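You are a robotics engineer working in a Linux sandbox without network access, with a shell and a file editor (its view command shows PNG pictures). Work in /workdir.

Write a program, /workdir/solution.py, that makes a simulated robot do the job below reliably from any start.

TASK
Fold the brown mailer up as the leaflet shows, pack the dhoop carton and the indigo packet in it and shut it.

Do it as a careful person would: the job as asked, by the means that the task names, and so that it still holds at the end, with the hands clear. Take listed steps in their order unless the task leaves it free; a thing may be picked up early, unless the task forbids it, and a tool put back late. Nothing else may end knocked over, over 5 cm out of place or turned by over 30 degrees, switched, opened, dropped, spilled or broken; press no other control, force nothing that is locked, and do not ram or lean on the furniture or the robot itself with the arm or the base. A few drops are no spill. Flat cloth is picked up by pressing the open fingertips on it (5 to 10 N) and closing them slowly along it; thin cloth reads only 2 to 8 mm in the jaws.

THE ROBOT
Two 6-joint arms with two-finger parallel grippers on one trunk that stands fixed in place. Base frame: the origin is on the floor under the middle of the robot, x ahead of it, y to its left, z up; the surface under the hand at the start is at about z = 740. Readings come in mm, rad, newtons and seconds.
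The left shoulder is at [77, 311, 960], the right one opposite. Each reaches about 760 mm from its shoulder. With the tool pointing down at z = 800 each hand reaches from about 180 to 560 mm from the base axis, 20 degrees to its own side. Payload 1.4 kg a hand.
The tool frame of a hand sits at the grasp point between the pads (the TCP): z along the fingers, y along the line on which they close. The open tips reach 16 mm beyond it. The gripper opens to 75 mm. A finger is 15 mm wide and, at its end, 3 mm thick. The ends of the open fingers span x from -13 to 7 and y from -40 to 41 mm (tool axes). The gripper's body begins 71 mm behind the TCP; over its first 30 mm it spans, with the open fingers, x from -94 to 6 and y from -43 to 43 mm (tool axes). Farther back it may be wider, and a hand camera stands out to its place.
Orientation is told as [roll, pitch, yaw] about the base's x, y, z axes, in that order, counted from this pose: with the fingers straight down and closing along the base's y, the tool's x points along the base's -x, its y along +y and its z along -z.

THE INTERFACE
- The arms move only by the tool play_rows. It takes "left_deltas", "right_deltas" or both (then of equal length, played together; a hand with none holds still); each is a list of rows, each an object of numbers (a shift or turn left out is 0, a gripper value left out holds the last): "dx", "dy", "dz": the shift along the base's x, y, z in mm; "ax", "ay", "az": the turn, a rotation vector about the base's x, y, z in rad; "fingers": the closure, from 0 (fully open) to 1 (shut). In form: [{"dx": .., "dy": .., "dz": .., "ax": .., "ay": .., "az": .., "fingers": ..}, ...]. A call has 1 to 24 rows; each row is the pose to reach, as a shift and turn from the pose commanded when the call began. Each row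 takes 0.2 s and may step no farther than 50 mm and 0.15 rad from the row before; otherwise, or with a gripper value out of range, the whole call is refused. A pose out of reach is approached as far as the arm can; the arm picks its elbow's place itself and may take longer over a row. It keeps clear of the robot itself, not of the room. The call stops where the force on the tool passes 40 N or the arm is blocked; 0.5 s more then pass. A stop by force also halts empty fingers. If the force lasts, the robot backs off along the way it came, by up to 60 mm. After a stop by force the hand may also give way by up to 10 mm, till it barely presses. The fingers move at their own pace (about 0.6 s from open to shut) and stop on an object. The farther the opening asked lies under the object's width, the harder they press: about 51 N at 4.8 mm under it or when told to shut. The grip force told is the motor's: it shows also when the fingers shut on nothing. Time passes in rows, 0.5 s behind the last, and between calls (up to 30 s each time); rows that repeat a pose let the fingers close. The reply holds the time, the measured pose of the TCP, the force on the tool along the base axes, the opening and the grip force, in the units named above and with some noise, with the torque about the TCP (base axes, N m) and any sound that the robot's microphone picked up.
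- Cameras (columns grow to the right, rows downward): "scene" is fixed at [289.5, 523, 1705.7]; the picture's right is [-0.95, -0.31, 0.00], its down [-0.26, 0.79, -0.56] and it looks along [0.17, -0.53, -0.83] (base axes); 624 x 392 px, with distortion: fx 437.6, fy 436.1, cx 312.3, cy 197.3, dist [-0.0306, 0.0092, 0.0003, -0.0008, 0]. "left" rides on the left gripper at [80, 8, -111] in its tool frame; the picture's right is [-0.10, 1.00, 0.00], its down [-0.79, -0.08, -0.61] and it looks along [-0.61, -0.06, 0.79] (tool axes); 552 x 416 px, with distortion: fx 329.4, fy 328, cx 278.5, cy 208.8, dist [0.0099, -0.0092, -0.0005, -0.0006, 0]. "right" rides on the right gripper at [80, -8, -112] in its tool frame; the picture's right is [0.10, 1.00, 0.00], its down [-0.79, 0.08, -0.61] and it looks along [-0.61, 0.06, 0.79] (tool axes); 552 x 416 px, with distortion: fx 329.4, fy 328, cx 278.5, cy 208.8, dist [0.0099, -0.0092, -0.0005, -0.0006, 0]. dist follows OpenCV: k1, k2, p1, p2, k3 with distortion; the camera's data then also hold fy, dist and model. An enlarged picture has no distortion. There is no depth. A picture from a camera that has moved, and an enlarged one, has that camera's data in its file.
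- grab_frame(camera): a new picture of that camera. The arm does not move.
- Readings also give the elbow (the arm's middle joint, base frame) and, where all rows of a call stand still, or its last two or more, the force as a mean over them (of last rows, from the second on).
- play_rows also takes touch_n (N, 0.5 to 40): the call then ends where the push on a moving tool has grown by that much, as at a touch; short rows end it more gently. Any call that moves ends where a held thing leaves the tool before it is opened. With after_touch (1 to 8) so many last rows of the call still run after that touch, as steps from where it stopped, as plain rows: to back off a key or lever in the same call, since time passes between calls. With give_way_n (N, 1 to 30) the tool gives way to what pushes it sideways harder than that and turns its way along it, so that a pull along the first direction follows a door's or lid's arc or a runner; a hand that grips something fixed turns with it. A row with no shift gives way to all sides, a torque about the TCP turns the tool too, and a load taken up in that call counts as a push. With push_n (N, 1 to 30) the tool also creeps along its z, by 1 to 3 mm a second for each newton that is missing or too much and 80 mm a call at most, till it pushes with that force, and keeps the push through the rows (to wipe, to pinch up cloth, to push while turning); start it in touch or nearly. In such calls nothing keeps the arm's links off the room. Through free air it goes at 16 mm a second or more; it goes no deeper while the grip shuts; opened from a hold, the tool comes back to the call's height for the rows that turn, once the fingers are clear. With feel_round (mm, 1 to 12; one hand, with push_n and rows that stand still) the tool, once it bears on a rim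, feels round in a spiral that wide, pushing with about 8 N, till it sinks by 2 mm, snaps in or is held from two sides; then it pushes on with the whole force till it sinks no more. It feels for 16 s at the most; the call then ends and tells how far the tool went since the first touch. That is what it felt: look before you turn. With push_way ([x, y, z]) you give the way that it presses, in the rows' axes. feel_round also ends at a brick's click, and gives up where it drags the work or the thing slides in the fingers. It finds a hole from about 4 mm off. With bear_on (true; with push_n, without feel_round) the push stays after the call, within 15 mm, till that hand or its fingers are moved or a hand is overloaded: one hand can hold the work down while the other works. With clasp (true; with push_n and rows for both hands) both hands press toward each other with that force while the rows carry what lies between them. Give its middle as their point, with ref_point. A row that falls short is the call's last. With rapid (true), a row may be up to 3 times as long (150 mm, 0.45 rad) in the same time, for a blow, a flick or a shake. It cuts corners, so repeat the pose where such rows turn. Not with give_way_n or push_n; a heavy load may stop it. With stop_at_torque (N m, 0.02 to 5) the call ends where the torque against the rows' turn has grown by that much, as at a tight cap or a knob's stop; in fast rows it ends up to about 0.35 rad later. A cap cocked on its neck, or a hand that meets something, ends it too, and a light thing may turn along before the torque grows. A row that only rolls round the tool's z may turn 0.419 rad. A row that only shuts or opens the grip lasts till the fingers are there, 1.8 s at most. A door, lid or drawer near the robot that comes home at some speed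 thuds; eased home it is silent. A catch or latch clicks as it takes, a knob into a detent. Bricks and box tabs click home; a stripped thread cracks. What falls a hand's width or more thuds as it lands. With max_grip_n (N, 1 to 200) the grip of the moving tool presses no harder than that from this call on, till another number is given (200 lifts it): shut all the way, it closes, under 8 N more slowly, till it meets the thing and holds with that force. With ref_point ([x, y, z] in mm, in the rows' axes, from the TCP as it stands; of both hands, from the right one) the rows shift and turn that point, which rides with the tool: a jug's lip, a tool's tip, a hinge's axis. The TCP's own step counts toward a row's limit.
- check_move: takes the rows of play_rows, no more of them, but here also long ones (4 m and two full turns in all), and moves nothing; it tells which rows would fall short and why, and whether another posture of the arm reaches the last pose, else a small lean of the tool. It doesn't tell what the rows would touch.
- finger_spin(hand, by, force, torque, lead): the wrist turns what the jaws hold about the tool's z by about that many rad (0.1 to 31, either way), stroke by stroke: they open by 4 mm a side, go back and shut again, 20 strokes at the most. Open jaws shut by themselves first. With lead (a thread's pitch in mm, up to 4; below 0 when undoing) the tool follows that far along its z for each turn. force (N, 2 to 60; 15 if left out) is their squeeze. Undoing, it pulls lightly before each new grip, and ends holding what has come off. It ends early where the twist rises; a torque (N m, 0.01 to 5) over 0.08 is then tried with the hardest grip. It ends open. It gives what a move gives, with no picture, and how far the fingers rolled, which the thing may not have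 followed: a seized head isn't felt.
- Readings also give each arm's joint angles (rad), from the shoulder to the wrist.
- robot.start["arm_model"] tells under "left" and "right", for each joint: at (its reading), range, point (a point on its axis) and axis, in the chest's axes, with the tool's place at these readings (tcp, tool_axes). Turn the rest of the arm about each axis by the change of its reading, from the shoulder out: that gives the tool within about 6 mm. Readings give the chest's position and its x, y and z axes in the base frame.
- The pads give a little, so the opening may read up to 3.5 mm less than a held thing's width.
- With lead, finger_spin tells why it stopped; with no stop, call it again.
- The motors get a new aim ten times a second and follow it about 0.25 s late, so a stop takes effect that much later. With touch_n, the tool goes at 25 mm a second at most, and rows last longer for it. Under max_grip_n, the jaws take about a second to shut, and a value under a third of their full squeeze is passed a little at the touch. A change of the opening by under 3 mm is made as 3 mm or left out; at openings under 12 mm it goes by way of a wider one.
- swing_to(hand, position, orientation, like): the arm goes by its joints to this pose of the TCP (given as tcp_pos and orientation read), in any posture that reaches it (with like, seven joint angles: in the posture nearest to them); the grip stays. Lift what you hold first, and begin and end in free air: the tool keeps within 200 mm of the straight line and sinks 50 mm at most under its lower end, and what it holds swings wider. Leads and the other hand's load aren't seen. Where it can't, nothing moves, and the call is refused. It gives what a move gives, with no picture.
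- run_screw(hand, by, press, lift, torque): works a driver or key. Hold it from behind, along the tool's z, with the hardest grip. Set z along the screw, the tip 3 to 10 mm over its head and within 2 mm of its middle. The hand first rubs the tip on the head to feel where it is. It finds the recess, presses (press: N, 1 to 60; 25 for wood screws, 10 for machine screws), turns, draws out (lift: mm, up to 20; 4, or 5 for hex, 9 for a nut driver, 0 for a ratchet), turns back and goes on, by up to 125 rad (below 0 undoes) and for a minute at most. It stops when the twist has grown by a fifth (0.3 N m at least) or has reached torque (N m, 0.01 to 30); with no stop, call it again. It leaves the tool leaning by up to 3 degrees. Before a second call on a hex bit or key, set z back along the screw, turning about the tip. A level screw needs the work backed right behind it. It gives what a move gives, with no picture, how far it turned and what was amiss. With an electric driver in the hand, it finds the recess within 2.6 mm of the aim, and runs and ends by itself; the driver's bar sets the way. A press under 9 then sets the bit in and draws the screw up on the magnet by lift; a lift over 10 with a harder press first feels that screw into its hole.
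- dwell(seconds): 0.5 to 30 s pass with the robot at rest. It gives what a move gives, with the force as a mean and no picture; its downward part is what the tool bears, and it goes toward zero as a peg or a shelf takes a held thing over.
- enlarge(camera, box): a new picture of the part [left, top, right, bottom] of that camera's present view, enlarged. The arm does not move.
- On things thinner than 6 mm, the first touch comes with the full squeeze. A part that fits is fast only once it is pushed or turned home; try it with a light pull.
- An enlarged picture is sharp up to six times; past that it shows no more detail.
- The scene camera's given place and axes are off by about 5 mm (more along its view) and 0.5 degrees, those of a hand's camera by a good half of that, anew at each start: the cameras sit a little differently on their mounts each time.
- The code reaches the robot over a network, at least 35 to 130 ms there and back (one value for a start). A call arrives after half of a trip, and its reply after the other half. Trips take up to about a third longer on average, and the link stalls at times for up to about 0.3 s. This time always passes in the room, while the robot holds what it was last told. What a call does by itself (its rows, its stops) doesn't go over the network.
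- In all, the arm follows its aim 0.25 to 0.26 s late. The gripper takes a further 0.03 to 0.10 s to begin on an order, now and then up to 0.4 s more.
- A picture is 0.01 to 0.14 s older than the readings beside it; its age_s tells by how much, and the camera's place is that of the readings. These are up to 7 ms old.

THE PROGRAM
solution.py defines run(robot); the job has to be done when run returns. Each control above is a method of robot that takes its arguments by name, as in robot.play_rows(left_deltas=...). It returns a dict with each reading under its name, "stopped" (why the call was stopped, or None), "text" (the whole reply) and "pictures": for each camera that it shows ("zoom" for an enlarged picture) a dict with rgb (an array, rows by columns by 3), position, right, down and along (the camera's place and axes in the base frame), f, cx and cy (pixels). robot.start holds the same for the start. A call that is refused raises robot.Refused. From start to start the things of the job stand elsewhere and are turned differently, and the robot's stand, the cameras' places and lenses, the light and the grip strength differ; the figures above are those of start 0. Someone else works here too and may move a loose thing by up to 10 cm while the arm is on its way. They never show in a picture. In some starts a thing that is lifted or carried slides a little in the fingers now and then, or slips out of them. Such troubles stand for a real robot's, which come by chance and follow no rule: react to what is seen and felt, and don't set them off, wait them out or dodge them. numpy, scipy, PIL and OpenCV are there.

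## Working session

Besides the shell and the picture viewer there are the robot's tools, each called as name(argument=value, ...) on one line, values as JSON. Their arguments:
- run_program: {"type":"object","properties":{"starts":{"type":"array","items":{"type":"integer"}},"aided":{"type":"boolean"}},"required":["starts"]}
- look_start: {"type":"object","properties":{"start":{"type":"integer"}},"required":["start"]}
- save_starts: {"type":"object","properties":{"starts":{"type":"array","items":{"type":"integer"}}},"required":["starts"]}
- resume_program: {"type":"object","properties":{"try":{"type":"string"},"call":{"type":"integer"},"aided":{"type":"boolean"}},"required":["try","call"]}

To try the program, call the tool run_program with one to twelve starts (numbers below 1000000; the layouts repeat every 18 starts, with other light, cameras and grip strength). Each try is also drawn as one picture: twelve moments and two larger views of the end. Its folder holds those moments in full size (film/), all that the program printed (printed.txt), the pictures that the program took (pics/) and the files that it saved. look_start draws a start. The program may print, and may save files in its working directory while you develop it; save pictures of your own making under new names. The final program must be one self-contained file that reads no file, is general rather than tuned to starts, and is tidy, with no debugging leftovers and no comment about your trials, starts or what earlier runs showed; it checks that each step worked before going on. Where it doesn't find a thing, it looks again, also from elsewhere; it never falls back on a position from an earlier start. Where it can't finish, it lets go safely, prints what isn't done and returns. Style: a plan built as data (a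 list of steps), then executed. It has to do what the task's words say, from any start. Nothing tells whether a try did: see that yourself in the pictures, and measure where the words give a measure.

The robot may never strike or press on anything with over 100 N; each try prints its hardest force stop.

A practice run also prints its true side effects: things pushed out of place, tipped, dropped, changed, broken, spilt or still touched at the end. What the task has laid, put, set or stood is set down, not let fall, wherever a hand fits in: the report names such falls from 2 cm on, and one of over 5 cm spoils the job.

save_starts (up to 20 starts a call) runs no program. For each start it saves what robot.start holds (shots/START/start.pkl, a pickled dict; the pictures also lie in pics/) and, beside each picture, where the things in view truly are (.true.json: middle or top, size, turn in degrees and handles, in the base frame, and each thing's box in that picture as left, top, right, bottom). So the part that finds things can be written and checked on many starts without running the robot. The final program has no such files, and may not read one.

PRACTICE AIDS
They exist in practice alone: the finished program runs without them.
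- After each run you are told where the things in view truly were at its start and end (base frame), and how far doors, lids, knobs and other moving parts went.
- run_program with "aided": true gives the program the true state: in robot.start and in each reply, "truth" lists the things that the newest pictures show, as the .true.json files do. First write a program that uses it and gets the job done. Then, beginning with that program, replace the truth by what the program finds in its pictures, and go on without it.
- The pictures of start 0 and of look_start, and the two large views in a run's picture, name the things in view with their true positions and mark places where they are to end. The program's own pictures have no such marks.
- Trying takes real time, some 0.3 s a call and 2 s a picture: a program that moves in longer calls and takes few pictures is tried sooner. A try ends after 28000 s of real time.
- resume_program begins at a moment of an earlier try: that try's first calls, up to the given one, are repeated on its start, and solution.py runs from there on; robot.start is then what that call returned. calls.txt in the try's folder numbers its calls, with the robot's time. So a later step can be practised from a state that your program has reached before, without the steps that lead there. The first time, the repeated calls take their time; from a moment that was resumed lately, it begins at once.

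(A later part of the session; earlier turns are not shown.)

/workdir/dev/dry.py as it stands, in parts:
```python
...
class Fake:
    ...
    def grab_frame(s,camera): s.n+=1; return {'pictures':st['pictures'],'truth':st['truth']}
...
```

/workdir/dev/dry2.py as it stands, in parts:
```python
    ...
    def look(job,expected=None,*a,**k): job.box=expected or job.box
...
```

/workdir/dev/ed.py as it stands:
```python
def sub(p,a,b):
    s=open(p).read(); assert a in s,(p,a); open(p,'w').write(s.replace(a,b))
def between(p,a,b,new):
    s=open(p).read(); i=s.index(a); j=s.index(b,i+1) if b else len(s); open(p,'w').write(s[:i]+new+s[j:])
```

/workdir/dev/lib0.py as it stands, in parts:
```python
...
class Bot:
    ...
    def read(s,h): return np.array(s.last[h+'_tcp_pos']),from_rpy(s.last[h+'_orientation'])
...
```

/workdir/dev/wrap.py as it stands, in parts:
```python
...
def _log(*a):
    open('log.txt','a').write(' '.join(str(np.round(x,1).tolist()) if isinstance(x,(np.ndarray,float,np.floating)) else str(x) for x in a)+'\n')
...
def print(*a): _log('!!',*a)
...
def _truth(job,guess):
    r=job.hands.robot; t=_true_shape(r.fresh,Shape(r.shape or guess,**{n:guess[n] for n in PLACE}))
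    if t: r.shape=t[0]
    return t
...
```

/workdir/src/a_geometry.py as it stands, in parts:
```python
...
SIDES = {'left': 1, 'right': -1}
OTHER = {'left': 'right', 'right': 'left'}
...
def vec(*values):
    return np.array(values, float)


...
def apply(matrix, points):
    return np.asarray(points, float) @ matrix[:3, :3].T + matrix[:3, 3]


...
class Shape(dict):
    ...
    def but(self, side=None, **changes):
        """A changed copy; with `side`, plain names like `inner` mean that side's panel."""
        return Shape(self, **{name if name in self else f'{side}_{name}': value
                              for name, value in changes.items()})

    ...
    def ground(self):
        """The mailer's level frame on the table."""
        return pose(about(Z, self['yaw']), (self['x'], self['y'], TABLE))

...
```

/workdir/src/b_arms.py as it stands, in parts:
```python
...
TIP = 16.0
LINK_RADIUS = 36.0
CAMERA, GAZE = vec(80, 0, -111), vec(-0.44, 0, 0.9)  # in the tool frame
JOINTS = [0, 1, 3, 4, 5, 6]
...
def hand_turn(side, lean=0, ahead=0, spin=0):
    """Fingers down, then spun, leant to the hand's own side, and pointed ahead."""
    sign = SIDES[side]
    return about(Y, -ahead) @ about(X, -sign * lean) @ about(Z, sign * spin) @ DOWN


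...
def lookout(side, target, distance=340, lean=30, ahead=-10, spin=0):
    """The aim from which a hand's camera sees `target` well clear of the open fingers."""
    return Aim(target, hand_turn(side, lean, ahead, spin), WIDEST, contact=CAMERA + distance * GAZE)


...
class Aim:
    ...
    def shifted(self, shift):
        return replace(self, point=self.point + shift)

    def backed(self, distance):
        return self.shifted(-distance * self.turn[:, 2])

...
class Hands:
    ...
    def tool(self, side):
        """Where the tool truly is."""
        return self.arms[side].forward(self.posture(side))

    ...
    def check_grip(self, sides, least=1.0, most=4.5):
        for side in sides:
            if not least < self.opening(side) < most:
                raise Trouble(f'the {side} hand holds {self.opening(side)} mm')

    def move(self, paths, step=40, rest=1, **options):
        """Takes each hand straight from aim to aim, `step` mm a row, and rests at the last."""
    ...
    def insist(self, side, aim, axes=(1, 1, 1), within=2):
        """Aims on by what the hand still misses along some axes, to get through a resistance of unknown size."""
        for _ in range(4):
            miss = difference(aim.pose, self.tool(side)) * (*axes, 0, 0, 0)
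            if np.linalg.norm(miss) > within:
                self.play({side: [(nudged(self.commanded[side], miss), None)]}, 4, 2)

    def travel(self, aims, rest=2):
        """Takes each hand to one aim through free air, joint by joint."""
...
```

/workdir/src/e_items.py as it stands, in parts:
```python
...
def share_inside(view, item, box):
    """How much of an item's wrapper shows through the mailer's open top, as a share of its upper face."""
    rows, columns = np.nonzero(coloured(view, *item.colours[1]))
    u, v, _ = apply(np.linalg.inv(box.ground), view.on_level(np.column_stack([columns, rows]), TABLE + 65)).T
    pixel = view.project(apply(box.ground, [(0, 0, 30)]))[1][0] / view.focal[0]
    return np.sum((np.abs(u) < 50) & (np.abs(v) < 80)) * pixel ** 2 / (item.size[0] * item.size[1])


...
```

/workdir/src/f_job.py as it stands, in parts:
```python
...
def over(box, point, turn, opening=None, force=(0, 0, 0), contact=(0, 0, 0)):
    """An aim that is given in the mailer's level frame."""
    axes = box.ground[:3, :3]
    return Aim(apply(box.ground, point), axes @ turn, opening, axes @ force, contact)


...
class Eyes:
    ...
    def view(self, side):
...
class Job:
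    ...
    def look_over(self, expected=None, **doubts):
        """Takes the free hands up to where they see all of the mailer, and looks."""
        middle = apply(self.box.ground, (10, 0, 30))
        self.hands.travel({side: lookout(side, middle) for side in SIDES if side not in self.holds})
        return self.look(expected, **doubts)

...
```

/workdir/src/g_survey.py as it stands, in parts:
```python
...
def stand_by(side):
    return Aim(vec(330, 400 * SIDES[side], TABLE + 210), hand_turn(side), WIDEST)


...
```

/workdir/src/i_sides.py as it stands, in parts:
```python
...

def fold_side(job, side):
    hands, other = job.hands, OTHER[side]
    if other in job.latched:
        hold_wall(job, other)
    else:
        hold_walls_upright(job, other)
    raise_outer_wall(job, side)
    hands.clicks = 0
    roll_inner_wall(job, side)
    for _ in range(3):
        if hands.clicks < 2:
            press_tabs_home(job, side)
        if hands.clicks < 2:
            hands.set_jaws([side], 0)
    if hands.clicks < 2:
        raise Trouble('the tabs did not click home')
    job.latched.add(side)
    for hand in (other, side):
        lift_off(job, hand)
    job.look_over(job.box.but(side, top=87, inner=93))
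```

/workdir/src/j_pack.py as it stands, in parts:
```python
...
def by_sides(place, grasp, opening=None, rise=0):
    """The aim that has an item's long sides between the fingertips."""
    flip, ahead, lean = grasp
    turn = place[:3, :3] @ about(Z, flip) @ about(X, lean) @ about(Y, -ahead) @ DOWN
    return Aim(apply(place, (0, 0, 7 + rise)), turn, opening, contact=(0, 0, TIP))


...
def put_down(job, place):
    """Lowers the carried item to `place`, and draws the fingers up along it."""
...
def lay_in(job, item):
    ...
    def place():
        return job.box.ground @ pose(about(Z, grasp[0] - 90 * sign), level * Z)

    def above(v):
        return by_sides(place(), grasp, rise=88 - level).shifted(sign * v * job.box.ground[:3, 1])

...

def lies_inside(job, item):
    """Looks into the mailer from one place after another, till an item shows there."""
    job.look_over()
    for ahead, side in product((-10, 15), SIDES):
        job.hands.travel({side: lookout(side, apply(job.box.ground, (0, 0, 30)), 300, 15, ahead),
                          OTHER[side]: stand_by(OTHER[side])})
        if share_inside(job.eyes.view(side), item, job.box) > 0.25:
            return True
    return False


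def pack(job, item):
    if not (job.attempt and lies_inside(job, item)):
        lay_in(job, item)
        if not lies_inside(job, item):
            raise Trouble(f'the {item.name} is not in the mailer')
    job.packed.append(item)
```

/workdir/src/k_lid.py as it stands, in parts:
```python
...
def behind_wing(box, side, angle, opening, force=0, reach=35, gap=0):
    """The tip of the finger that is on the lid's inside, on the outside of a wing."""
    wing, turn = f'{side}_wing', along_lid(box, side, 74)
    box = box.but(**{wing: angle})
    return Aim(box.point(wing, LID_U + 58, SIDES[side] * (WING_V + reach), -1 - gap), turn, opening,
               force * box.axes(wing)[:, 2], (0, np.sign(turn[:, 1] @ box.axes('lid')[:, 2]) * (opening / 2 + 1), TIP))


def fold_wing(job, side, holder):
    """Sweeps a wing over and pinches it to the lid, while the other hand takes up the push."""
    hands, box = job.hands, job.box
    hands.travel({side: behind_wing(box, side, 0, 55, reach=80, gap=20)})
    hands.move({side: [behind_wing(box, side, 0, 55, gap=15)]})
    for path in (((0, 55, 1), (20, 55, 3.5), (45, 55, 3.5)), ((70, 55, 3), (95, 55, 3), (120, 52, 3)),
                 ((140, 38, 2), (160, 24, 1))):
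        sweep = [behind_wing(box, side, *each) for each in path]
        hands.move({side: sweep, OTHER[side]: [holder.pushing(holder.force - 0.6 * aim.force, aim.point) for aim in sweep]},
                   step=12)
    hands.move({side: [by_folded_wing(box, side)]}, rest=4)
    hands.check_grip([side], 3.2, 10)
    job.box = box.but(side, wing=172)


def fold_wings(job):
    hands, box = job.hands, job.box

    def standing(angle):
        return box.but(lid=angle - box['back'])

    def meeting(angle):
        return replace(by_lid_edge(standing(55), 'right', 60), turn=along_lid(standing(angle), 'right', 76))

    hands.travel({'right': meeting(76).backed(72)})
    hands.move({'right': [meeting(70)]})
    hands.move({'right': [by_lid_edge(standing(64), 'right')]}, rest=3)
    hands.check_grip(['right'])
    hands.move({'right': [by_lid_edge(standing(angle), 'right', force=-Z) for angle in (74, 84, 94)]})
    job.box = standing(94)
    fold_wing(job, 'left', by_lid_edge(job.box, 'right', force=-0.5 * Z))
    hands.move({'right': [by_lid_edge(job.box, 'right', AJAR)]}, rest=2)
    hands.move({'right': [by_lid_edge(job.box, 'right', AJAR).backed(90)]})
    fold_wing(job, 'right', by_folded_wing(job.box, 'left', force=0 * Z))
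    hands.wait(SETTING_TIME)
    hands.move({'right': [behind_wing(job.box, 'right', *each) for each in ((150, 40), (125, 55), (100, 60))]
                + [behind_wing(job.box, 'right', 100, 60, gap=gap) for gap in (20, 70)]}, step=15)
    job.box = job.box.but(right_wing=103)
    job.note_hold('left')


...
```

resume_program(try="runs/062_start5", call=181, aided=true)

```text
start 5: the program ran to its end; ended at 843 s after 239 calls; force stops 0; side effects: none; picture: runs/081_start5/film.png
truly, at the start (base frame, mm): brown mailer middle [393.0, 37.0, 741.0], turned -84.0 degrees; dhoop carton middle [391.0, 367.0, 749.0], turned 173.0 degrees; brown mailer inside top [397.0, 37.0, 743.0], turned -84.0 degrees; indigo packet middle [427.0, -303.0, 751.0], turned -109.0 degrees; brown mailer left wall top middle [376.0, 198.0, 741.0], turned to 0.0 degrees (shut 90.0, open 0.0); brown mailer left inner wall middle [373.0, 233.0, 741.0], turned to 0.0 degrees (shut 90.0, open 0.0); brown mailer left outer wall middle [380.0, 162.0, 741.0], turned to -0.0 degrees (shut 90.0, open 0.0); brown mailer left front ear middle [294.0, 142.0, 741.0], turned to -0.0 degrees (shut 90.0, open 0.0); brown mailer right front ear middle [317.0, -86.0, 741.0], turned to -0.0 degrees (shut 90.0, open 0.0); brown mailer left back ear middle [468.0, 160.0, 741.0], turned to 0.0 degrees (shut 90.0, open 0.0); brown mailer front wall middle [304.0, 28.0, 741.0], turned to 0.0 degrees (shut 90.0, open 0.0); brown mailer right outer wall middle [406.0, -88.0, 741.0], turned to -0.0 degrees (shut 90.0, open 0.0); brown mailer right wall top middle [409.0, -124.0, 741.0], turned to 0.0 degrees (shut 90.0, open 0.0); brown mailer right inner wall middle [413.0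, -159.0, 741.0], turned to 0.0 degrees (shut 90.0, open 0.0); brown mailer back wall middle [481.0, 46.0, 741.0], turned to -0.0 degrees (shut 90.0, open 0.0); brown mailer left lid wing middle [558.0, 161.0, 741.0], turned to 0.0 degrees (shut 90.0, open 0.0)
truly, at the end (base frame, mm): brown mailer middle [445.0, -12.0, 741.0], turned -83.0 degrees; brown mailer left wall top middle [434.0, 77.0, 807.0], turned to 78.7 degrees (shut 90.0, open 0.0); brown mailer right wall top middle [455.0, -102.0, 807.0], turned to 84.4 degrees (shut 90.0, open 0.0); brown mailer left lid wing middle [437.0, 64.0, 781.0], turned to 103.3 degrees (shut 90.0, open 0.0); brown mailer left inner wall middle [435.0, 73.0, 776.0], turned to 100.5 degrees (shut 90.0, open 0.0); brown mailer right lid wing middle [455.0, -88.0, 781.0], turned to 103.1 degrees (shut 90.0, open 0.0); brown mailer right front ear middle [424.0, -106.0, 773.0], turned to 89.5 degrees (shut 90.0, open 0.0); brown mailer left outer wall middle [434.0, 80.0, 774.0], turned to 89.7 degrees (shut 90.0, open 0.0); brown mailer left front ear middle [403.0, 73.0, 773.0], turned to 89.5 degrees (shut 90.0, open 0.0); brown mailer lid middle [445.0, -12.0, 804.0], turned to 91.3 degrees (shut 90.0, open 0.0); brown mailer right inner wall middle [455.0, -98.0, 775.0], turned to 94.9 degrees (shut 90.0, open 0.0); brown mailer right outer wall middle [456.0, -105.0, 774.0], turned to 89.6 degrees (shut 90.0, open 0.0); brown mailer front wall middle [388.0, -19.0, 774.0], turned to 89.2 degrees (shut 90.0, open 0.0); brown mailer tuck flap middle [391.0, -19.0, 773.0], turned to 88.3 degrees (shut 90.0, open 0.0); brown mailer back wall middle [500.0, -6.0, 774.0], turned to 91.1 degrees (shut 90.0, open 0.0); mailer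 leaflet middle [780.0, 82.0, 873.0], turned -85.0 degrees
truly, parts that move: brown mailer left wall top turns from 90 (shut) to 0 (open) degrees: 0 at the start, -0.7 to 81 on the way, 78.7 at the end; brown mailer left inner wall turns from 90 (shut) to 0 (open) degrees: 0 at the start, 0 to 106.7 on the way, 100.5 at the end; brown mailer left outer wall turns from 90 (shut) to 0 (open) degrees: -0 at the start, -0 to 90.4 on the way, 89.7 at the end; brown mailer left front ear turns from 90 (shut) to 0 (open) degrees: -0 at the start, -0 to 90.1 on the way, 89.5 at the end; brown mailer right front ear turns from 90 (shut) to 0 (open) degrees: -0 at the start, -0 to 90.1 on the way, 89.5 at the end; brown mailer left back ear turns from 90 (shut) to 0 (open) degrees: 0 at the start, 0 to 90.1 on the way, 89.5 at the end; brown mailer front wall turns from 90 (shut) to 0 (open) degrees: 0 at the start, 0 to 89.5 on the way, 89.2 at the end; brown mailer right outer wall turns from 90 (shut) to 0 (open) degrees: -0 at the start, -0 to 90.4 on the way, 89.6 at the end
```

View /workdir/runs/081_start5/film.png

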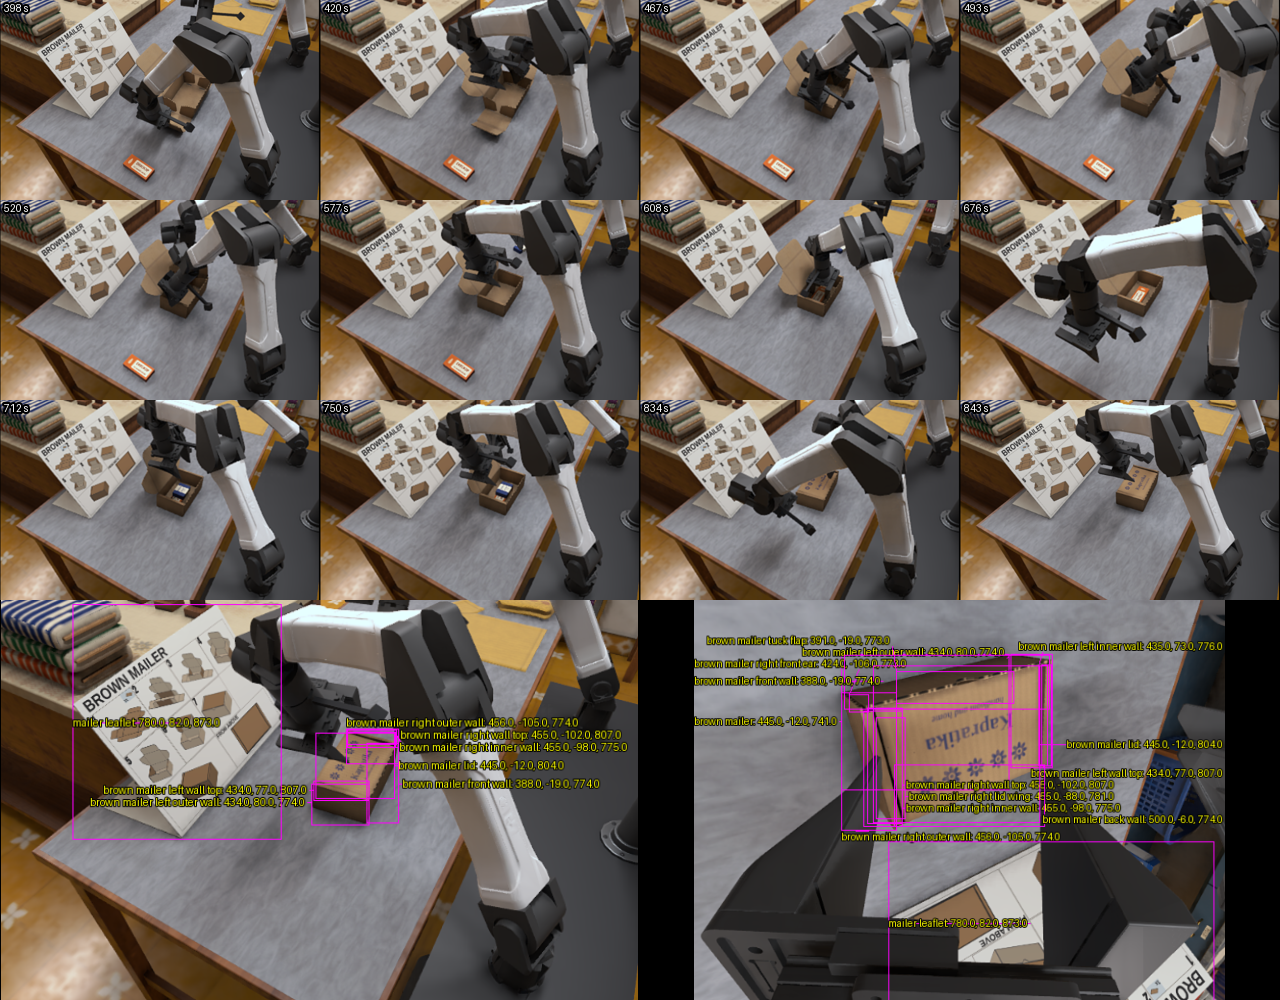

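```bash
cd /workdir; grep -v "^    mv" runs/081*/log.txt | ./short | sed -E 's/ [lr](fe|be)=[0-9]+(\([-+0-9]+\))?//g' | cut -c1-190; grep "^    mv" runs/081*/log.txt | cut -c5-120
```

```text
== fold the left side wall call 181 t=398 real 0
 look 186 fold_side/hold_walls_upright q0.78 n719 err[-1.6 2.6 1.1] 391,1,-0 y2.1 p-0 r-0 F=83 L=-37(+3) li=36(+6) ri=35(+3)
 look 196 fold_side/hold_walls_upright q0.85 n394 err[-2.2 3.3 1.0] 391,1,-0 y1.6 p-0 r-0 F=88 L=-38(+5) ri=35(+3)
 look 208 fold_side/raise_outer_wall q0.84 n373 err[-2.1 2.9 1.0] 392,1,0 y1.6 p-0 r-0 F=88 L=-38(+7) li=35(+3) ri=35(+3)
 look 224 fold_side/roll_inner_wall q0.86 n209 err[0.5 2.0 0.7] 392,2,1 y1.7 p0 r1 F=88(-6) lt=74(-9) li=106(+9) ri=35(+3)
  >> 228 press/play_once heard: click, click
 look 238 fold_side q0.87 n744 err[-0.3 5.2 1.0] 406,0,-0 y-1.0 p-0 r0 F=88 L=-38(+8)(-4) lt=80(+7) li=99(-8)
== fold the right side wall call 238 t=496 real 202
 look 252 fold_side/raise_outer_wall q0.92 n452 err[0.8 3.0 1.2] 407,5,0 y-0.7 p0 r0 F=88 B=88 L=-38(+8)(-4) lt=80(+6) li=100(-8) ri=33
 look 268 fold_side/roll_inner_wall q0.91 n275 err[1.6 3.7 1.4] 408,5,0 y-1.0 p0 r0 F=88 B=88(-4)(+3) lt=80(+5) li=101(-10)(-4)(+6) rt=74(-14) ri=106
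  >> 271 press/play_once heard: click, click
 look 282 fold_side q0.86 n661 err[1.1 3.1 1.3] 422,6,-0 y1.2 p0 r0 L=-38(+7)(-5) lt=79(+6) li=100(-6)(-4) rt=84 ri=95
== pack the dhoop carton call 282 t=577 real 367
 item 284 find_item/find_in_view dhoop 384,373 y175 true [391.0, 367.0, 749.0] y173.0 t0
 item 286 pick_up/find_in_view dhoop 385,371 y175 true [391.0, 367.0, 749.0] y173.0 t0
 look 294 pack/lay_in q0.89 n400 err[1.2 5.6 1.5] 422,6,-0 y1.2 p0 r0 L=-38(-5) lt=79(+4) li=100(-5)(-4) rt=84 ri=95
 look 303 pack/lies_inside q0.87 n687 err[0.7 4.8 1.3] 422,6,-0 y1.2 p0 r0 L=-38(-6) lt=79(+3) li=100(-4)(-4) rt=84 ri=95
 inside 305 dhoop 0.52 true [ 2. -2. 12.] y92.0 t0
== pack the indigo packet call 305 t=618 real 410
 item 307 find_item/find_in_view indig 494,-360 y73 true [487.0, -363.0, 751.0] y-108.0 t0
 item 309 pick_up/find_in_view indig 495,-358 y73 true [487.0, -363.0, 751.0] y-108.0 t0
  >> 314 lay_in/play_once stopped in row 4 (right hand): the held thing left the tool; the commanded pose is now the measured one
!! pack the indigo packet: the right hand holds 16.2 mm
 look 323 take_stock q0.90 n721 err[-0.1 3.3 1.1] 422,6,-0 y1.2 p0 r0 L=-38(-4) lt=79(+4) li=100(-4) rw=-0(-5) rt=84 ri=95
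 look 326 pack/lies_inside q0.86 n681 err[0.4 3.5 1.2] 422,6,-0 y1.2 p0 r0 L=-38(-4) lt=79(+3) li=100(-4) rw=-0(-6) rt=84 ri=95
 inside 328 indig 0.00 true [  48. -375.   11.] y-107.0 t0
 inside 330 indig 0.00 true [  48. -375.   11.] y-107.0 t0
 inside 332 indig 0.00 true [  48. -375.   11.] y-107.0 t0
 inside 334 indig 0.00 true [  48. -375.   11.] y-107.0 t0
 item 336 find_item/find_in_view indig 492,-360 y75 true [486.0, -363.0, 751.0] y-107.0 t0
 item 338 pick_up/find_in_view indig 493,-359 y74 true [486.0, -363.0, 751.0] y-107.0 t0
 look 345 pack/lay_in q0.85 n314 err[0.2 1.5 1.0] 422,6,-0 y1.2 p0 r0 L=-38(-5) lt=79(+4) li=100(-4) rw=-0(-6) rt=84 ri=95
 look 354 pack/lies_inside q0.88 n690 err[0.4 2.5 1.1] 422,6,-0 y1.2 p0 r0 L=-38(-5) lt=79(+4) li=100(-4) rw=-0(-6) rt=84 ri=95
 inside 356 indig 0.52 true [-1. -6. 32.] y-88.0 t0
== fold the wings call 356 t=705 real 499
!! fold the wings: the left hand holds 33.0 mm
 look 375 take_stock q0.87 n608 err[-0.7 5.4 1.1] 418,3,-0 y-0.1 p0 r0 L=-9 lw=15 lt=79(+3) li=100(-5) rw=1(+3) rt=84 ri=95
== shut the lid call 395 t=793 real 697
 look 398 shut_lid q0.64 n317 err[-1.4 8.2 1.0] 438,-14,1 y2.3 p-0 r-1 L=28 T=-1(-4) lw=172(+3) lt=79(+10) li=100(-5) rw=103 rt=84(+5)
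 look 420 shut_lid q0.82 n460 err[0.7 3.0 0.9] 445,-12,-0 y6.8 p0 r-0 L=91 lw=103(-3) lt=79(+9) li=100(-5) rw=103(-3) rt=84 ri=95(+4)
end real 798
mv 225 fold_side/press_tabs_home l [-9, 90, 25] e [1, 0, -1] F [0, 0, 1] w9.2 g6
mv 226 press_tabs_home/press l [15, 91, 21] e [-17, 0, -8] F [-3, -1, 2] w9.2 g7
mv 227 press_tabs_home/press l [18, 90, 12] e [26, -27, 36] F [-6, -1, 18] w9.7 g5
mv 228 press_tabs_home/press l [16, 90, 9] e [46, -41, 52] F [-8, 1, 27] w9.7 g4
mv 229 press_tabs_home/press l [20, 90, 14] e [-13, 0, -9] F [-6, 0, 2] w9.7 g6
mv 269 fold_side/press_tabs_home r [-7, -89, 30] e [2, 1, 4] F [-2, -2, 2] w9.2 g10
mv 270 press_tabs_home/press r [21, -88, 28] e [-12, 2, -1] F [-3, 0, 3] w9.4 g6
mv 271 press_tabs_home/press r [24, -89, 13] e [36, 27, 40] F [-3, -1, 16] w9.4 g6
mv 272 press_tabs_home/press r [23, -90, 12] e [59, 42, 59] F [-2, 0, 24] w9.4 g7
mv 273 press_tabs_home/press r [25, -88, 16] e [-8, 2, -8] F [-2, 1, 0] w9.4 g7
```

```bash
cd /workdir
cat > dev/x6.py <<'E'
def _tt(job,side):
    job.hands.robot.grab_frame(camera='scene'); job.hands.robot.grab_frame(camera=side); s=_truth(job,job.box)[0]; h=job.hands
    return 'tip%s t%.1f i%.1f o%.1f F%.1f f%s'%(apply(np.linalg.inv(s.ground)@h.tool(side),(0,0,TIP)).round(),s[side+'_top'],s[side+'_inner'],s[side+'_outer'],s['front'],np.round(h.readings[side+'_ft_force']))
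def seat(job):
    hands,box=job.hands,job.box
    for side,lean in (('left',-10),('right',-6)):
        def palm(gap,down=0):
            return over(box,(-15,88*SIDES[side],68+gap),hand_turn(side,lean,45),44,-down*Z,(6,0,TIP-79.5))
        hands.travel({side:palm(70),OTHER[side]:stand_by(OTHER[side])})
        hands.move({side:[palm(12)]},step=20,rest=0)
        for gap,down in ((0,3),(-2,12),(-4,20),(-6,27)):
            hands.move({side:[palm(gap,down)]},step=8,rest=2); _log(side,down,_tt(job,side))
        hands.move({side:[palm(5),palm(70)]},step=15); _log(side,'off',_tt(job,side))
    job.look_over(); raise _Stop
PLAN=[replace(s,act=seat) if 'pack the dh' in s.name else s for s in PLAN]
E
./b "runs/081:pack the dh" +dev/x6.py
```

```text
resume runs/081_start5 282 pack the dhoop carton
```

resume_program(try="runs/081_start5", call=282, aided=true)

```text
start 5: the program ran to its end; ended at 615 s after 37 calls; force stops 0; side effects: none; picture: runs/082_start5/film.png
truly, at the start (base frame, mm): brown mailer middle [393.0, 37.0, 741.0], turned -84.0 degrees; dhoop carton middle [391.0, 367.0, 749.0], turned 173.0 degrees; brown mailer inside top [397.0, 37.0, 743.0], turned -84.0 degrees; indigo packet middle [427.0, -303.0, 751.0], turned -109.0 degrees; brown mailer left wall top middle [376.0, 198.0, 741.0], turned to 0.0 degrees (shut 90.0, open 0.0); brown mailer left inner wall middle [373.0, 233.0, 741.0], turned to 0.0 degrees (shut 90.0, open 0.0); brown mailer left outer wall middle [380.0, 162.0, 741.0], turned to -0.0 degrees (shut 90.0, open 0.0); brown mailer left front ear middle [294.0, 142.0, 741.0], turned to -0.0 degrees (shut 90.0, open 0.0); brown mailer right front ear middle [317.0, -86.0, 741.0], turned to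 -0.0 degrees (shut 90.0, open 0.0); brown mailer left back ear middle [468.0, 160.0, 741.0], turned to 0.0 degrees (shut 90.0, open 0.0); brown mailer front wall middle [304.0, 28.0, 741.0], turned to 0.0 degrees (shut 90.0, open 0.0); brown mailer right outer wall middle [406.0, -88.0, 741.0], turned to -0.0 degrees (shut 90.0, open 0.0); brown mailer right wall top middle [409.0, -124.0, 741.0], turned to 0.0 degrees (shut 90.0, open 0.0); brown mailer right inner wall middle [413.0, -159.0, 741.0], turned to 0.0 degrees (shut 90.0, open 0.0); brown mailer back wall middle [481.0, 46.0, 741.0], turned to -0.0 degrees (shut 90.0, open 0.0); brown mailer left lid wing middle [558.0, 161.0, 741.0], turned to 0.0 degrees (shut 90.0, open 0.0)
truly, at the end (base frame, mm): brown mailer middle [422.0, 5.0, 741.0], turned -89.0 degrees; dhoop carton middle [391.0, 367.0, 749.0], turned 173.0 degrees; brown mailer inside top [426.0, 5.0, 743.0], turned -89.0 degrees; indigo packet middle [487.0, -363.0, 751.0], turned -108.0 degrees; brown mailer left wall top middle [420.0, 96.0, 806.0], turned to 93.2 degrees (shut 90.0, open 0.0); brown mailer right wall top middle [424.0, -85.0, 806.0], turned to 93.2 degrees (shut 90.0, open 0.0); brown mailer left lid wing middle [512.0, 113.0, 849.0], turned to -1.4 degrees (shut 90.0, open 0.0); brown mailer right lid wing middle [516.0, -99.0, 850.0], turned to -0.3 degrees (shut 90.0, open 0.0); brown mailer right front ear middle [392.0, -85.0, 773.0], turned to 89.5 degrees (shut 90.0, open 0.0); brown mailer left outer wall middle [420.0, 99.0, 774.0], turned to 89.6 degrees (shut 90.0, open 0.0); brown mailer left front ear middle [388.0, 95.0, 773.0], turned to 89.5 degrees (shut 90.0, open 0.0); brown mailer left inner wall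 middle [420.0, 92.0, 774.0], turned to 86.2 degrees (shut 90.0, open 0.0); brown mailer right outer wall middle [424.0, -88.0, 774.0], turned to 89.6 degrees (shut 90.0, open 0.0); brown mailer right inner wall middle [424.0, -81.0, 774.0], turned to 86.2 degrees (shut 90.0, open 0.0); brown mailer lid middle [513.0, 7.0, 850.0], turned to -37.7 degrees (shut 90.0, open 0.0); brown mailer left back ear middle [452.0, 96.0, 773.0], turned to 89.5 degrees (shut 90.0, open 0.0)
truly, parts that move: brown mailer left wall top turns from 90 (shut) to 0 (open) degrees: 0 at the start, -0.7 to 94.2 on the way, 93.2 at the end; brown mailer left inner wall turns from 90 (shut) to 0 (open) degrees: 0 at the start, 0 to 106.7 on the way, 86.2 at the end; brown mailer left outer wall turns from 90 (shut) to 0 (open) degrees: -0 at the start, -0 to 90.4 on the way, 89.6 at the end; brown mailer left front ear turns from 90 (shut) to 0 (open) degrees: -0 at the start, -0 to 90.1 on the way, 89.5 at the end; brown mailer right front ear turns from 90 (shut) to 0 (open) degrees: -0 at the start, -0 to 90.1 on the way, 89.5 at the end; brown mailer left back ear turns from 90 (shut) to 0 (open) degrees: 0 at the start, 0 to 90.1 on the way, 89.5 at the end; brown mailer front wall turns from 90 (shut) to 0 (open) degrees: 0 at the start, 0 to 89.4 on the way, 89.4 at the end; brown mailer right outer wall turns from 90 (shut) to 0 (open) degrees: -0 at the start, -0 to 90.4 on the way, 89.6 at the end
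```

```bash
cd /workdir; ./lg | ./short | cut -c1-170
```

```text
### runs/082_start5
== pack the dhoop carton call 282 t=577 real 0
left 3 tip[ 40. 107.  18.] t79.0 i100.2 o89.7 F89.3 f[-1.  2.  5.]
left 12 tip[ 40. 107.  16.] t81.0 i98.2 o90.4 F89.3 f[-2.  1. 15.]
left 20 tip[ 39. 106.  13.] t94.1 i86.3 o90.4 F89.3 f[-2. -0. 24.]
left 27 tip[ 34. 109.   6.] t94.2 i86.2 o90.4 F89.3 f[-3.  1. 27.]
left off tip[ 41. 107.  82.] t93.2 i86.2 o89.6 F89.4 f[ 5. -3. -2.]
right 3 tip[ 42. -94.  15.] t84.5 i94.8 o89.6 F89.4 f[-4. -2.  4.]
right 12 tip[ 42. -94.  14.] t88.4 i92.0 o90.4 F89.4 f[-1. -1. 15.]
right 20 tip[ 41. -94.  12.] t94.0 i86.3 o90.4 F89.4 f[-2. -1. 24.]
right 27 tip[ 36. -98.   5.] t94.1 i86.2 o90.4 F89.4 f[-2. -2. 31.]
right off tip[ 47. -92.  83.] t93.2 i86.2 o89.6 F89.4 f[ 1.  0. -1.]
 look 319 seat q0.89 n696 err[0.7 2.9 1.2] 422,5,-0 y1.2 p0 r0 L=-38(-4) lt=93(-4) li=86(+4)(-4) rt=93(-6) ri=86(+5)
stopped
end real 59
```

```bash
cd /workdir
python3 - <<'E'
exec(open('/workdir/dev/ed.py').read())
p='/workdir/src/i_sides.py'
sub(p,"def fold_side(job, side):",'''def seat_wall(job, side):
    """The palm, leaning in, presses a latched inner wall down to the floor."""
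    def palm(gap, down=0):
        return over(job.box, (-12, 88 * SIDES[side], 68 + gap), hand_turn(side, -8, 45), 44, -down * Z, PALM)

    job.hands.travel({side: palm(70), OTHER[side]: stand_by(OTHER[side])})
    job.hands.move({side: [palm(12)]}, step=20, rest=0)
    job.hands.move({side: [palm(0, 3), palm(-2, 12), palm(-4, 21)]}, step=8, rest=3)
    job.hands.move({side: [palm(5), palm(70)]}, step=15)


def fold_side(job, side):''')
sub(p,"""    job.look_over(job.box.but(side, top=87, inner=93))
""","""    job.look_over(job.box.but(side, top=87, inner=93))
    seat_wall(job, side)
    job.look_over()
""")
sub('/workdir/src/b_arms.py' if 'CAMERA, GAZE' in open('/workdir/src/b_arms.py').read() else '/workdir/src/a_geometry.py',"CAMERA, GAZE = vec(80, 0, -111), vec(-0.44, 0, 0.9)  # in the tool frame","PALM, CAMERA, GAZE = vec(6, 0, -63.5), vec(80, 0, -111), vec(-0.44, 0, 0.9)      # in the tool frame")
E
cat sm; ./b "runs/081:wings" moves=1 spy=2 stop=shut
```

```text
#!/bin/bash
# joins spy + mv lines: ./sm [run] [from call] [to call]
cd /workdir; D=$(ls -d runs/$1* | tail -1)
python3 - "$D" ${2:-0} ${3:-9999} <<'P'
import sys,re
spy=''; call=0
for l in open(sys.argv[1]+'/log.txt'):
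    l=l.strip()
    if l.startswith('spy'): spy=l[4:].strip(); continue
    m=re.match(r'(mv|look|>>|item) (\d+)',l)
    if m: call=int(m[2])
    if l.startswith('mv'):
        l=re.sub(r'mv (\d+) (\S*/)?(\S*)',lambda m:m[1]+' '+m[3][:9],l).replace(', ',',')+' | '+spy; spy=''
    l=re.sub(r' [lr](fe|be|o)=(89|90)\b| [lr]t=(8[6-9]|90)\b| [lr]i=9[0-4]\b| [FB]=(89|90|91)\b','',l)
    if int(sys.argv[2])<=call<=int(sys.argv[3]): print(l[:210])
P
resume runs/081_start5 356 fold the wings
```

resume_program(try="runs/081_start5", call=356, aided=true)

```text
start 5: the program ran to its end; ended at 761 s after 40 calls; force stops 0; side effects: order indigo broken; order box lid is still touched; order box left dust is still touched; order indigo was dropped, not set down; indigo packet was let fall 29 cm into its place; picture: runs/083_start5/film.png
truly, at the start (base frame, mm): brown mailer middle [393.0, 37.0, 741.0], turned -84.0 degrees; dhoop carton middle [391.0, 367.0, 749.0], turned 173.0 degrees; brown mailer inside top [397.0, 37.0, 743.0], turned -84.0 degrees; indigo packet middle [427.0, -303.0, 751.0], turned -109.0 degrees; brown mailer left wall top middle [376.0, 198.0, 741.0], turned to 0.0 degrees (shut 90.0, open 0.0); brown mailer left inner wall middle [373.0, 233.0, 741.0], turned to 0.0 degrees (shut 90.0, open 0.0); brown mailer left outer wall middle [380.0, 162.0, 741.0], turned to -0.0 degrees (shut 90.0, open 0.0); brown mailer left front ear middle [294.0, 142.0, 741.0], turned to -0.0 degrees (shut 90.0, open 0.0); brown mailer right front ear middle [317.0, -86.0, 741.0], turned to -0.0 degrees (shut 90.0, open 0.0); brown mailer left back ear middle [468.0, 160.0, 741.0], turned to 0.0 degrees (shut 90.0, open 0.0); brown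 mailer front wall middle [304.0, 28.0, 741.0], turned to 0.0 degrees (shut 90.0, open 0.0); brown mailer right outer wall middle [406.0, -88.0, 741.0], turned to -0.0 degrees (shut 90.0, open 0.0); brown mailer right wall top middle [409.0, -124.0, 741.0], turned to 0.0 degrees (shut 90.0, open 0.0); brown mailer right inner wall middle [413.0, -159.0, 741.0], turned to 0.0 degrees (shut 90.0, open 0.0); brown mailer back wall middle [481.0, 46.0, 741.0], turned to -0.0 degrees (shut 90.0, open 0.0); brown mailer left lid wing middle [558.0, 161.0, 741.0], turned to 0.0 degrees (shut 90.0, open 0.0)
truly, at the end (base frame, mm): brown mailer middle [427.0, -2.0, 742.0], turned -87.0 degrees; dhoop carton middle [416.0, 2.0, 752.0], turned 93.0 degrees; brown mailer inside top [431.0, -2.0, 743.0], turned -87.0 degrees; indigo packet middle [583.0, -399.0, 755.0], turned -103.0 degrees; brown mailer left lid wing middle [471.0, 59.0, 861.0], turned to 172.0 degrees (shut 90.0, open 0.0); brown mailer lid middle [478.0, 1.0, 861.0], turned to 3.1 degrees (shut 90.0, open 0.0); brown mailer left wall top middle [421.0, 88.0, 807.0], turned to 78.8 degrees (shut 90.0, open 0.0); brown mailer right lid wing middle [459.0, -77.0, 860.0], turned to 103.4 degrees (shut 90.0, open 0.0); brown mailer right wall top middle [432.0, -92.0, 807.0], turned to 84.4 degrees (shut 90.0, open 0.0); brown mailer left inner wall middle [421.0, 84.0, 776.0], turned to 100.5 degrees (shut 90.0, open 0.0); brown mailer left outer wall middle [421.0, 91.0, 774.0], turned to 89.7 degrees (shut 90.0, open 0.0); brown mailer tuck flap middle [472.0, 1.0, 945.0], turned to -1.4 degrees (shut 90.0, open 0.0); brown mailer right outer wall middle [432.0, -96.0, 774.0], turned to 89.6 degrees (shut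 90.0, open 0.0); brown mailer right inner wall middle [432.0, -88.0, 775.0], turned to 94.9 degrees (shut 90.0, open 0.0); brown mailer back wall middle [482.0, 1.0, 774.0], turned to 91.1 degrees (shut 90.0, open 0.0); brown mailer left front ear middle [390.0, 86.0, 773.0], turned to 89.5 degrees (shut 90.0, open 0.0)
truly, parts that move: brown mailer left wall top turns from 90 (shut) to 0 (open) degrees: 0 at the start, 0 to 78.8 on the way, 78.8 at the end; brown mailer left inner wall turns from 90 (shut) to 0 (open) degrees: 0 at the start, 0 to 100.5 on the way, 100.5 at the end; brown mailer left outer wall turns from 90 (shut) to 0 (open) degrees: -0 at the start, -0 to 89.7 on the way, 89.7 at the end; brown mailer left front ear turns from 90 (shut) to 0 (open) degrees: -0 at the start, -0 to 89.5 on the way, 89.5 at the end; brown mailer right front ear turns from 90 (shut) to 0 (open) degrees: -0 at the start, -0 to 89.5 on the way, 89.5 at the end; brown mailer left back ear turns from 90 (shut) to 0 (open) degrees: 0 at the start, 0 to 89.5 on the way, 89.5 at the end; brown mailer front wall turns from 90 (shut) to 0 (open) degrees: 0 at the start, 0 to 89.3 on the way, 89.3 at the end; brown mailer right outer wall turns from 90 (shut) to 0 (open) degrees: -0 at the start, -0 to 89.6 on the way, 89.6 at the end
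```

```bash
cd /workdir; ./sm 083 356 440 | ./short | sed -E 's/ [lr][ti]=[0-9]+(\([-+0-9]+\))?//g; s/ e \[[-0-9,]+\]//g' | cut -c1-200 | head -42
```

```text
358 fold_wing r [101,-143,133] F [1,-2,0] w60.1 g0 | 422,6,-0 y1.2 p0 r0 L=-38
360 fold_wing r [93,-69,115] F [2,-2,0] w60.1 g0 | 422,6,-0 y1.2 p0 r0 L=-38
362 fold_wing r [83,-69,125] F [-1,1,0] w2.1 g58 | 422,5,0 y-0.0 p0 r0 L=-25
364 fold_wing r [53,-71,132] F [8,2,-1] w2.3 g58 | 423,6,1 y-0.6 p0 r1 T=-11
366 fold_wing l [102,160,129] F [-2,-2,0] w55.0 g0 | 428,5,-0 y-0.6 p0 r0 L=3 lw=-9 rw=-3
368 fold_wing l [107,130,124] F [5,4,-2] w54.8 g0 | 430,1,0 y-0.5 p0 r0 L=3 lw=-14 rw=-2
370 fold_wing l [45,106,118] F [0,1,-1] w55.0 g0 r [59,-75,133] F [-1,-1,0] w2.1 g58 | 435,-2,0 y0.0 p-1 r0 L=4 lw=58
372 fold_wing l [49,63,124] F [1,2,-2] w52.1 g0 r [55,-71,131] F [3,-3,0] w2.1 g58 | 431,3,0 y-0.7 p-0 r0 L=4 lw=115
374 fold_wing l [53,55,125] F [-1,4,1] w23.7 g1 r [55,-72,131] F [-1,-1,0] w2.3 g58 | 431,2,0 y-1.0 p0 r-0 L=4 lw=143 rw=-2
376 fold_wing l [52,56,125] F [-1,2,1] w4.8 g58 | 428,-1,0 y1.7 p0 r-0 L=4 lw=172 rw=2
378 fold_wing r [54,-71,131] F [0,-1,0] w36.3 g0 | 430,-2,0 y3.4 p0 r-0 L=4 lw=172
380 fold_wing r [49,-158,152] F [-2,2,0] w36.3 g0 | 430,-2,0 y3.8 p0 r-0 L=4 lw=172
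382 fold_wing r [103,-162,130] F [-2,1,0] w55.2 g0 | 431,-3,0 y4.0 p0 r-0 L=4 lw=172
384 fold_wing r [99,-121,125] F [2,-2,-1] w55.2 g0 | 431,-3,0 y4.1 p-0 r-0 L=4 lw=172 rw=3
386 fold_wing r [54,-105,122] F [5,-2,-1] w55.2 g0 l [49,56,125] F [-3,1,2] w4.6 g58 | 424,-3,0 y2.2 p-0 r-0 L=3 lw=172 rw=62
388 fold_wing r [53,-68,126] F [-1,-3,0] w52.3 g0 l [47,53,126] F [1,2,1] w4.6 g58 | 422,-5,1 y2.8 p-0 r-1 L=2 lw=172 rw=131
390 fold_wing r [54,-56,126] F [-3,-1,0] w23.7 g0 l [50,57,125] F [0,1,2] w4.6 g58 | 429,-3,0 y5.2 p-0 r-0 L=2 lw=172 rw=150
392 fold_wing r [52,-58,126] F [0,-3,0] w6.1 g58 | 425,-1,0 y1.8 p-0 r0 L=4 lw=172 rw=172
396 fold_wing r [35,-148,123] F [-1,2,0] w60.5 g0 | 427,-2,0 y3.4 p-0 r-0 L=3 lw=172 rw=103
stopped
end real 143
```

```bash
cd /workdir; cat > ev <<'E'
#!/usr/bin/env python3
"""./ev run from to side : recorded readings"""
import sys,glob,pickle,types,numpy as np
d=glob.glob('/workdir/runs/'+sys.argv[1]+'*')[-1]; f=open(d+'/events.pkl','rb'); a,b=int(sys.argv[2]),int(sys.argv[3])
while f.peek(1):
    c,k,v=pickle.load(f)
    if a<=c<=b and isinstance(v,dict):
        print(c,'t%.1f'%v['clock'],*[f"{h[0]} {np.round(v[h+'_tcp_pos']).astype(int).tolist()} F{np.round(v[h+'_ft_force']).astype(int).tolist()} w{v[h+'_width']} g{v[h+'_grip_force']:.0f}".replace(', ',',') for h in sys.argv[4:] or('left','right')],(v['stopped'] or '')[:60])
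E
chmod +x ev; ./ev 081 309 316 right; ./ev 081 338 351 right; ./ev 081 357 369; ./ev 083 357 377 | awk 'NR%1==0' | head -12; grep -n "^31[0-9]" runs/081_start5/calls.txt | cut -c1-150 | head -8
```

```text
310 t625.9 r [482,-378,810] F[-1,0,2] w74.5 g0 
311 t627.7 r [486,-368,766] F[1,0,0] w74.5 g0 
312 t628.9 r [486,-367,764] F[1,-1,2] w74.5 g0 
313 t633.2 r [485,-366,760] F[-1,0,0] w48.3 g9 
314 t635.4 r [485,-366,851] F[-2,0,0] w28.1 g0 stopped in row 4 (right hand): the held thing left the tool;
315 t636.2 r [486,-366,851] F[6,-1,-1] w16.2 g0 
316 t637.2 r [486,-366,851] F[5,-1,1] w0.0 g31 
339 t674.5 r [480,-380,807] F[7,-2,-1] w74.8 g0 
340 t676.3 r [483,-368,767] F[-1,-1,1] w74.8 g0 
341 t677.7 r [483,-367,761] F[0,0,0] w74.8 g0 
342 t681.9 r [483,-367,759] F[1,0,1] w48.7 g5 
343 t683.3 r [482,-368,843] F[2,0,-1] w48.7 g5 
344 t685.9 r [422,-213,846] F[2,0,-1] w48.7 g6 
346 t689.7 r [419,-6,849] F[-3,-1,-1] w48.7 g6 
347 t690.9 r [421,-7,851] F[-2,-1,-1] w48.7 g6 
348 t692.5 r [419,-8,796] F[0,0,0] w48.7 g6 
349 t694.1 r [420,-6,784] F[0,0,0] w48.7 g6 
350 t695.3 r [420,-7,784] F[-2,0,1] w56.7 g0 
351 t697.1 r [421,-8,879] F[-1,-1,-3] w56.7 g0 
357 t709.7 l [401,43,933] F[-1,1,0] w75.0 g0 r [531,-155,887] F[0,-1,0] w59.8 g0 
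358 t710.9 l [401,43,933] F[0,0,0] w75.0 g0 r [520,-83,863] F[2,0,0] w59.8 g0 
359 t712.3 l [401,43,933] F[-1,1,0] w75.0 g0 r [512,-84,874] F[-2,1,1] w2.3 g58 
360 t714.3 l [399,43,934] F[-1,1,1] w75.0 g0 r [478,-85,874] F[3,-1,2] w2.3 g58 
361 t718.9 l [521,184,878] F[-1,-2,1] w55.0 g0 r [480,-85,873] F[3,0,0] w2.3 g58 
362 t720.1 l [525,154,871] F[2,5,0] w54.8 g0 r [481,-87,873] F[3,-1,1] w2.3 g58 
363 t722.3 l [464,120,870] F[2,1,-1] w55.0 g0 r [481,-85,875] F[-2,0,-1] w2.3 g59 
364 t724.1 l [473,84,877] F[-3,1,1] w52.1 g0 r [472,-80,874] F[1,0,-1] w2.3 g58 
365 t725.3 l [472,76,877] F[-2,2,0] w33.0 g51 r [474,-82,874] F[-1,0,-1] w2.3 g58 
366 t726.9 l [471,76,877] F[1,0,0] w33.0 g50 r [474,-82,874] F[-2,0,-2] w2.3 g58 
367 t728.0 l [470,76,877] F[2,0,0] w33.0 g50 r [474,-82,874] F[-1,0,0] w2.3 g58 
368 t729.4 l [470,76,877] F[1,0,1] w40.9 g0 r [474,-82,874] F[0,0,0] w2.3 g58 
369 t730.4 l [470,76,877] F[0,0,0] w40.9 g0 r [474,-83,874] F[2,-1,1] w2.3 g58 
357 t712.4 l [400,42,934] F[-1,1,0] w75.0 g0 r [530,-156,883] F[1,-2,0] w60.1 g0 
359 t713.7 l [400,42,934] F[-2,2,-1] w75.0 g0 r [520,-83,864] F[2,-2,0] w60.1 g0 
361 t715.2 l [400,42,934] F[-2,0,0] w75.0 g0 r [511,-84,875] F[-1,1,0] w2.1 g58 
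363 t717.5 l [398,43,934] F[-2,1,0] w75.0 g0 r [477,-86,878] F[8,2,-1] w2.3 g58 
365 t722.2 l [521,184,877] F[-2,-2,0] w55.0 g0 r [478,-84,877] F[2,0,2] w2.1 g58 
367 t723.5 l [526,153,872] F[5,4,-2] w54.8 g0 r [480,-87,877] F[3,-2,2] w2.1 g58 
369 t725.8 l [466,127,866] F[0,1,-1] w55.0 g0 r [482,-89,878] F[-1,-1,0] w2.1 g58 
371 t727.7 l [469,84,873] F[1,2,-2] w52.1 g0 r [479,-85,877] F[3,-3,0] w2.1 g58 
373 t729.0 l [474,76,873] F[-1,4,1] w23.7 g1 r [479,-86,877] F[-1,-1,0] w2.3 g58 
375 t730.9 l [473,77,873] F[-1,2,1] w4.8 g58 r [478,-87,877] F[8,-5,-2] w2.3 g58 
377 t732.2 l [473,77,873] F[0,1,1] w4.6 g58 r [477,-86,876] F[0,-1,0] w36.3 g0 
310:310 625.9 s play_rows
311:311 627.7 s play_rows
312:312 628.9 s play_rows
313:313 633.2 s play_rows
314:314 635.4 s play_rows
315:315 636.2 s play_rows
316:316 637.2 s play_rows
317:317 638.5 s play_rows
```

```bash
cd /workdir
python3 - <<'E'
exec(open('/workdir/dev/ed.py').read())
p='/workdir/src/j_pack.py'
between(p,"    def above(v):","def lies_inside",'''    def carried(v, height):
        return by_sides(place(), grasp, rise=height - level).shifted(sign * v * job.box.ground[:3, 1])

    hands.move({side: [by_sides(job.items[item], grasp, rise=40)]}, step=20, rest=0)
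    hands.check_grip([side], *item.widths)
    hands.travel({side: carried(225, 40), other: lookout(other, apply(job.box.ground, (10, 0, 30)))})
    job.look(sides=[other])
    hands.check_grip([side], *item.widths)
    hands.move({side: [carried(205, 86), carried(0, 86)], other: [stand_by(other)] * 2}, step=30, rest=2)
    hands.check_grip([side], *item.widths)
    hands.insist(side, carried(0, 86), (1, 1, 0), within=2.5)
    put_down(job, place())


''')
between(p,"def lies_inside","def pack(",'''def lies_inside(job, item):
    """Looks into the mailer from one place after another, till an item shows there."""
    job.look_over()
    for ahead, side in product((-10, 15), SIDES):
        job.hands.travel({side: lookout(side, apply(job.box.ground, (0, 0, 30)), 320, 15, ahead),
                          OTHER[side]: stand_by(OTHER[side])})
        if share_inside(job.eyes.view(side), item, job.box) > 0.25:
            return True
    return False


''')
p='/workdir/src/k_lid.py'
sub(p,"""    hands, box = job.hands, job.box

    def standing(angle):""","""    job.look_over()
    hands, box = job.hands, job.box

    def standing(angle):""")
sub(p,"""    hands.travel({'right': meeting(76).backed(72)})
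""","""    hands.travel({'right': meeting(76).backed(72), 'left': behind_wing(standing(94), 'left', 0, 55, reach=150, gap=20)})
""")
sub(p,"""    hands.travel({side: behind_wing(box, side, 0, 55, reach=80, gap=20)})
    hands.move({side: [behind_wing(box, side, 0, 55, gap=15)]})
""","""    hands.move({side: [behind_wing(box, side, 0, 55, reach=reach, gap=gap) for reach, gap in ((85, 20), (35, 15))]})
""")
E
./b; OMP_NUM_THREADS=1 timeout 570 python3 dev/dry2.py 5 7 6 11 -v -h 2>&1 | cut -c1-520
```

```text
--- 5: 279 calls 
  see that the indigo packet is out of the way: [put (180, 15, 0) [ 480. -360.  740.] 0]
  fold up the front wall: [play_once lim lj4 0]
  fold up the back wall: [play_once l hits left_wing 5]
  pack the dhoop carton: [put (180, 15, 0) [385.   0. 743.] 0]
  pack the indigo packet: [put (0, 15, 0) [385.   0. 761.] 0]
  fold the wings: [play_once r hits right_wing -1] [play_once lim lj6 0]
  shut the lid: [play_once r hits flap -1] [play_once l hits flap 1]
--- 7: 280 calls 
  see that the indigo packet is out of the way: [put (0, 15, 0) [ 510. -389.  740.] 0]
  fold up the front wall: [play_once lim lj4 1]
  fold up the back wall: [play_once l hits left_wing 5]
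  pack the dhoop carton: [put (180, 15, 0) [385. -14. 743.] 0]
  pack the indigo packet: [put (0, 15, 0) [385. -14. 761.] 0]
  fold the wings: [play_once r hits right_wing -1] [play_once lim lj6 0] [play_once IK l -627]
  shut the lid: [play_once r hits flap -1] [play_once l hits flap 0]
--- 6: 281 calls 
  see that the dhoop carton is out of the way: [put (180, 0, 0) [495. 280. 740.] 0]
  fold up the front wall: [play_once lim lj4 2]
  fold up the back wall: [play_once l hits left_wing 5]
  pack the dhoop carton: [put (180, 15, 0) [385. -34. 743.] 0]
  pack the indigo packet: [put (180, 30, 0) [385. -34. 761.] 0]
  fold the wings: [play_once r hits right_wing -1] [play_once lim lj6 0] [play_once lim rj4 0] [play_once lim rj6 0]
  shut the lid: [play_once r hits flap -1] [play_once l hits flap 0]
--- 11: 278 calls 
  see that the dhoop carton is out of the way: [put (0, 15, 0) [480. 206. 740.] 0]
  raise the side flaps: [play_once shelf l 5]
  crease the back wall: [play_once shelf l 3] [play_once shelf r 4]
  fold up the front wall: [play_once shelf l 1]
  fold up the back wall: [play_once l hits left_wing 5]
  pack the dhoop carton: [put (0, 15, 0) [385. -50. 743.] 0]
  pack the indigo packet: [put (0, 15, 0) [385. -50. 761.] 0]
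  fold the wings: [play_once r hits right_wing -1] [play_once lim rj4 0] [play_once lim rj6 0]
  shut the lid: [play_once r hits flap -1] [play_once l hits flap -0]
```

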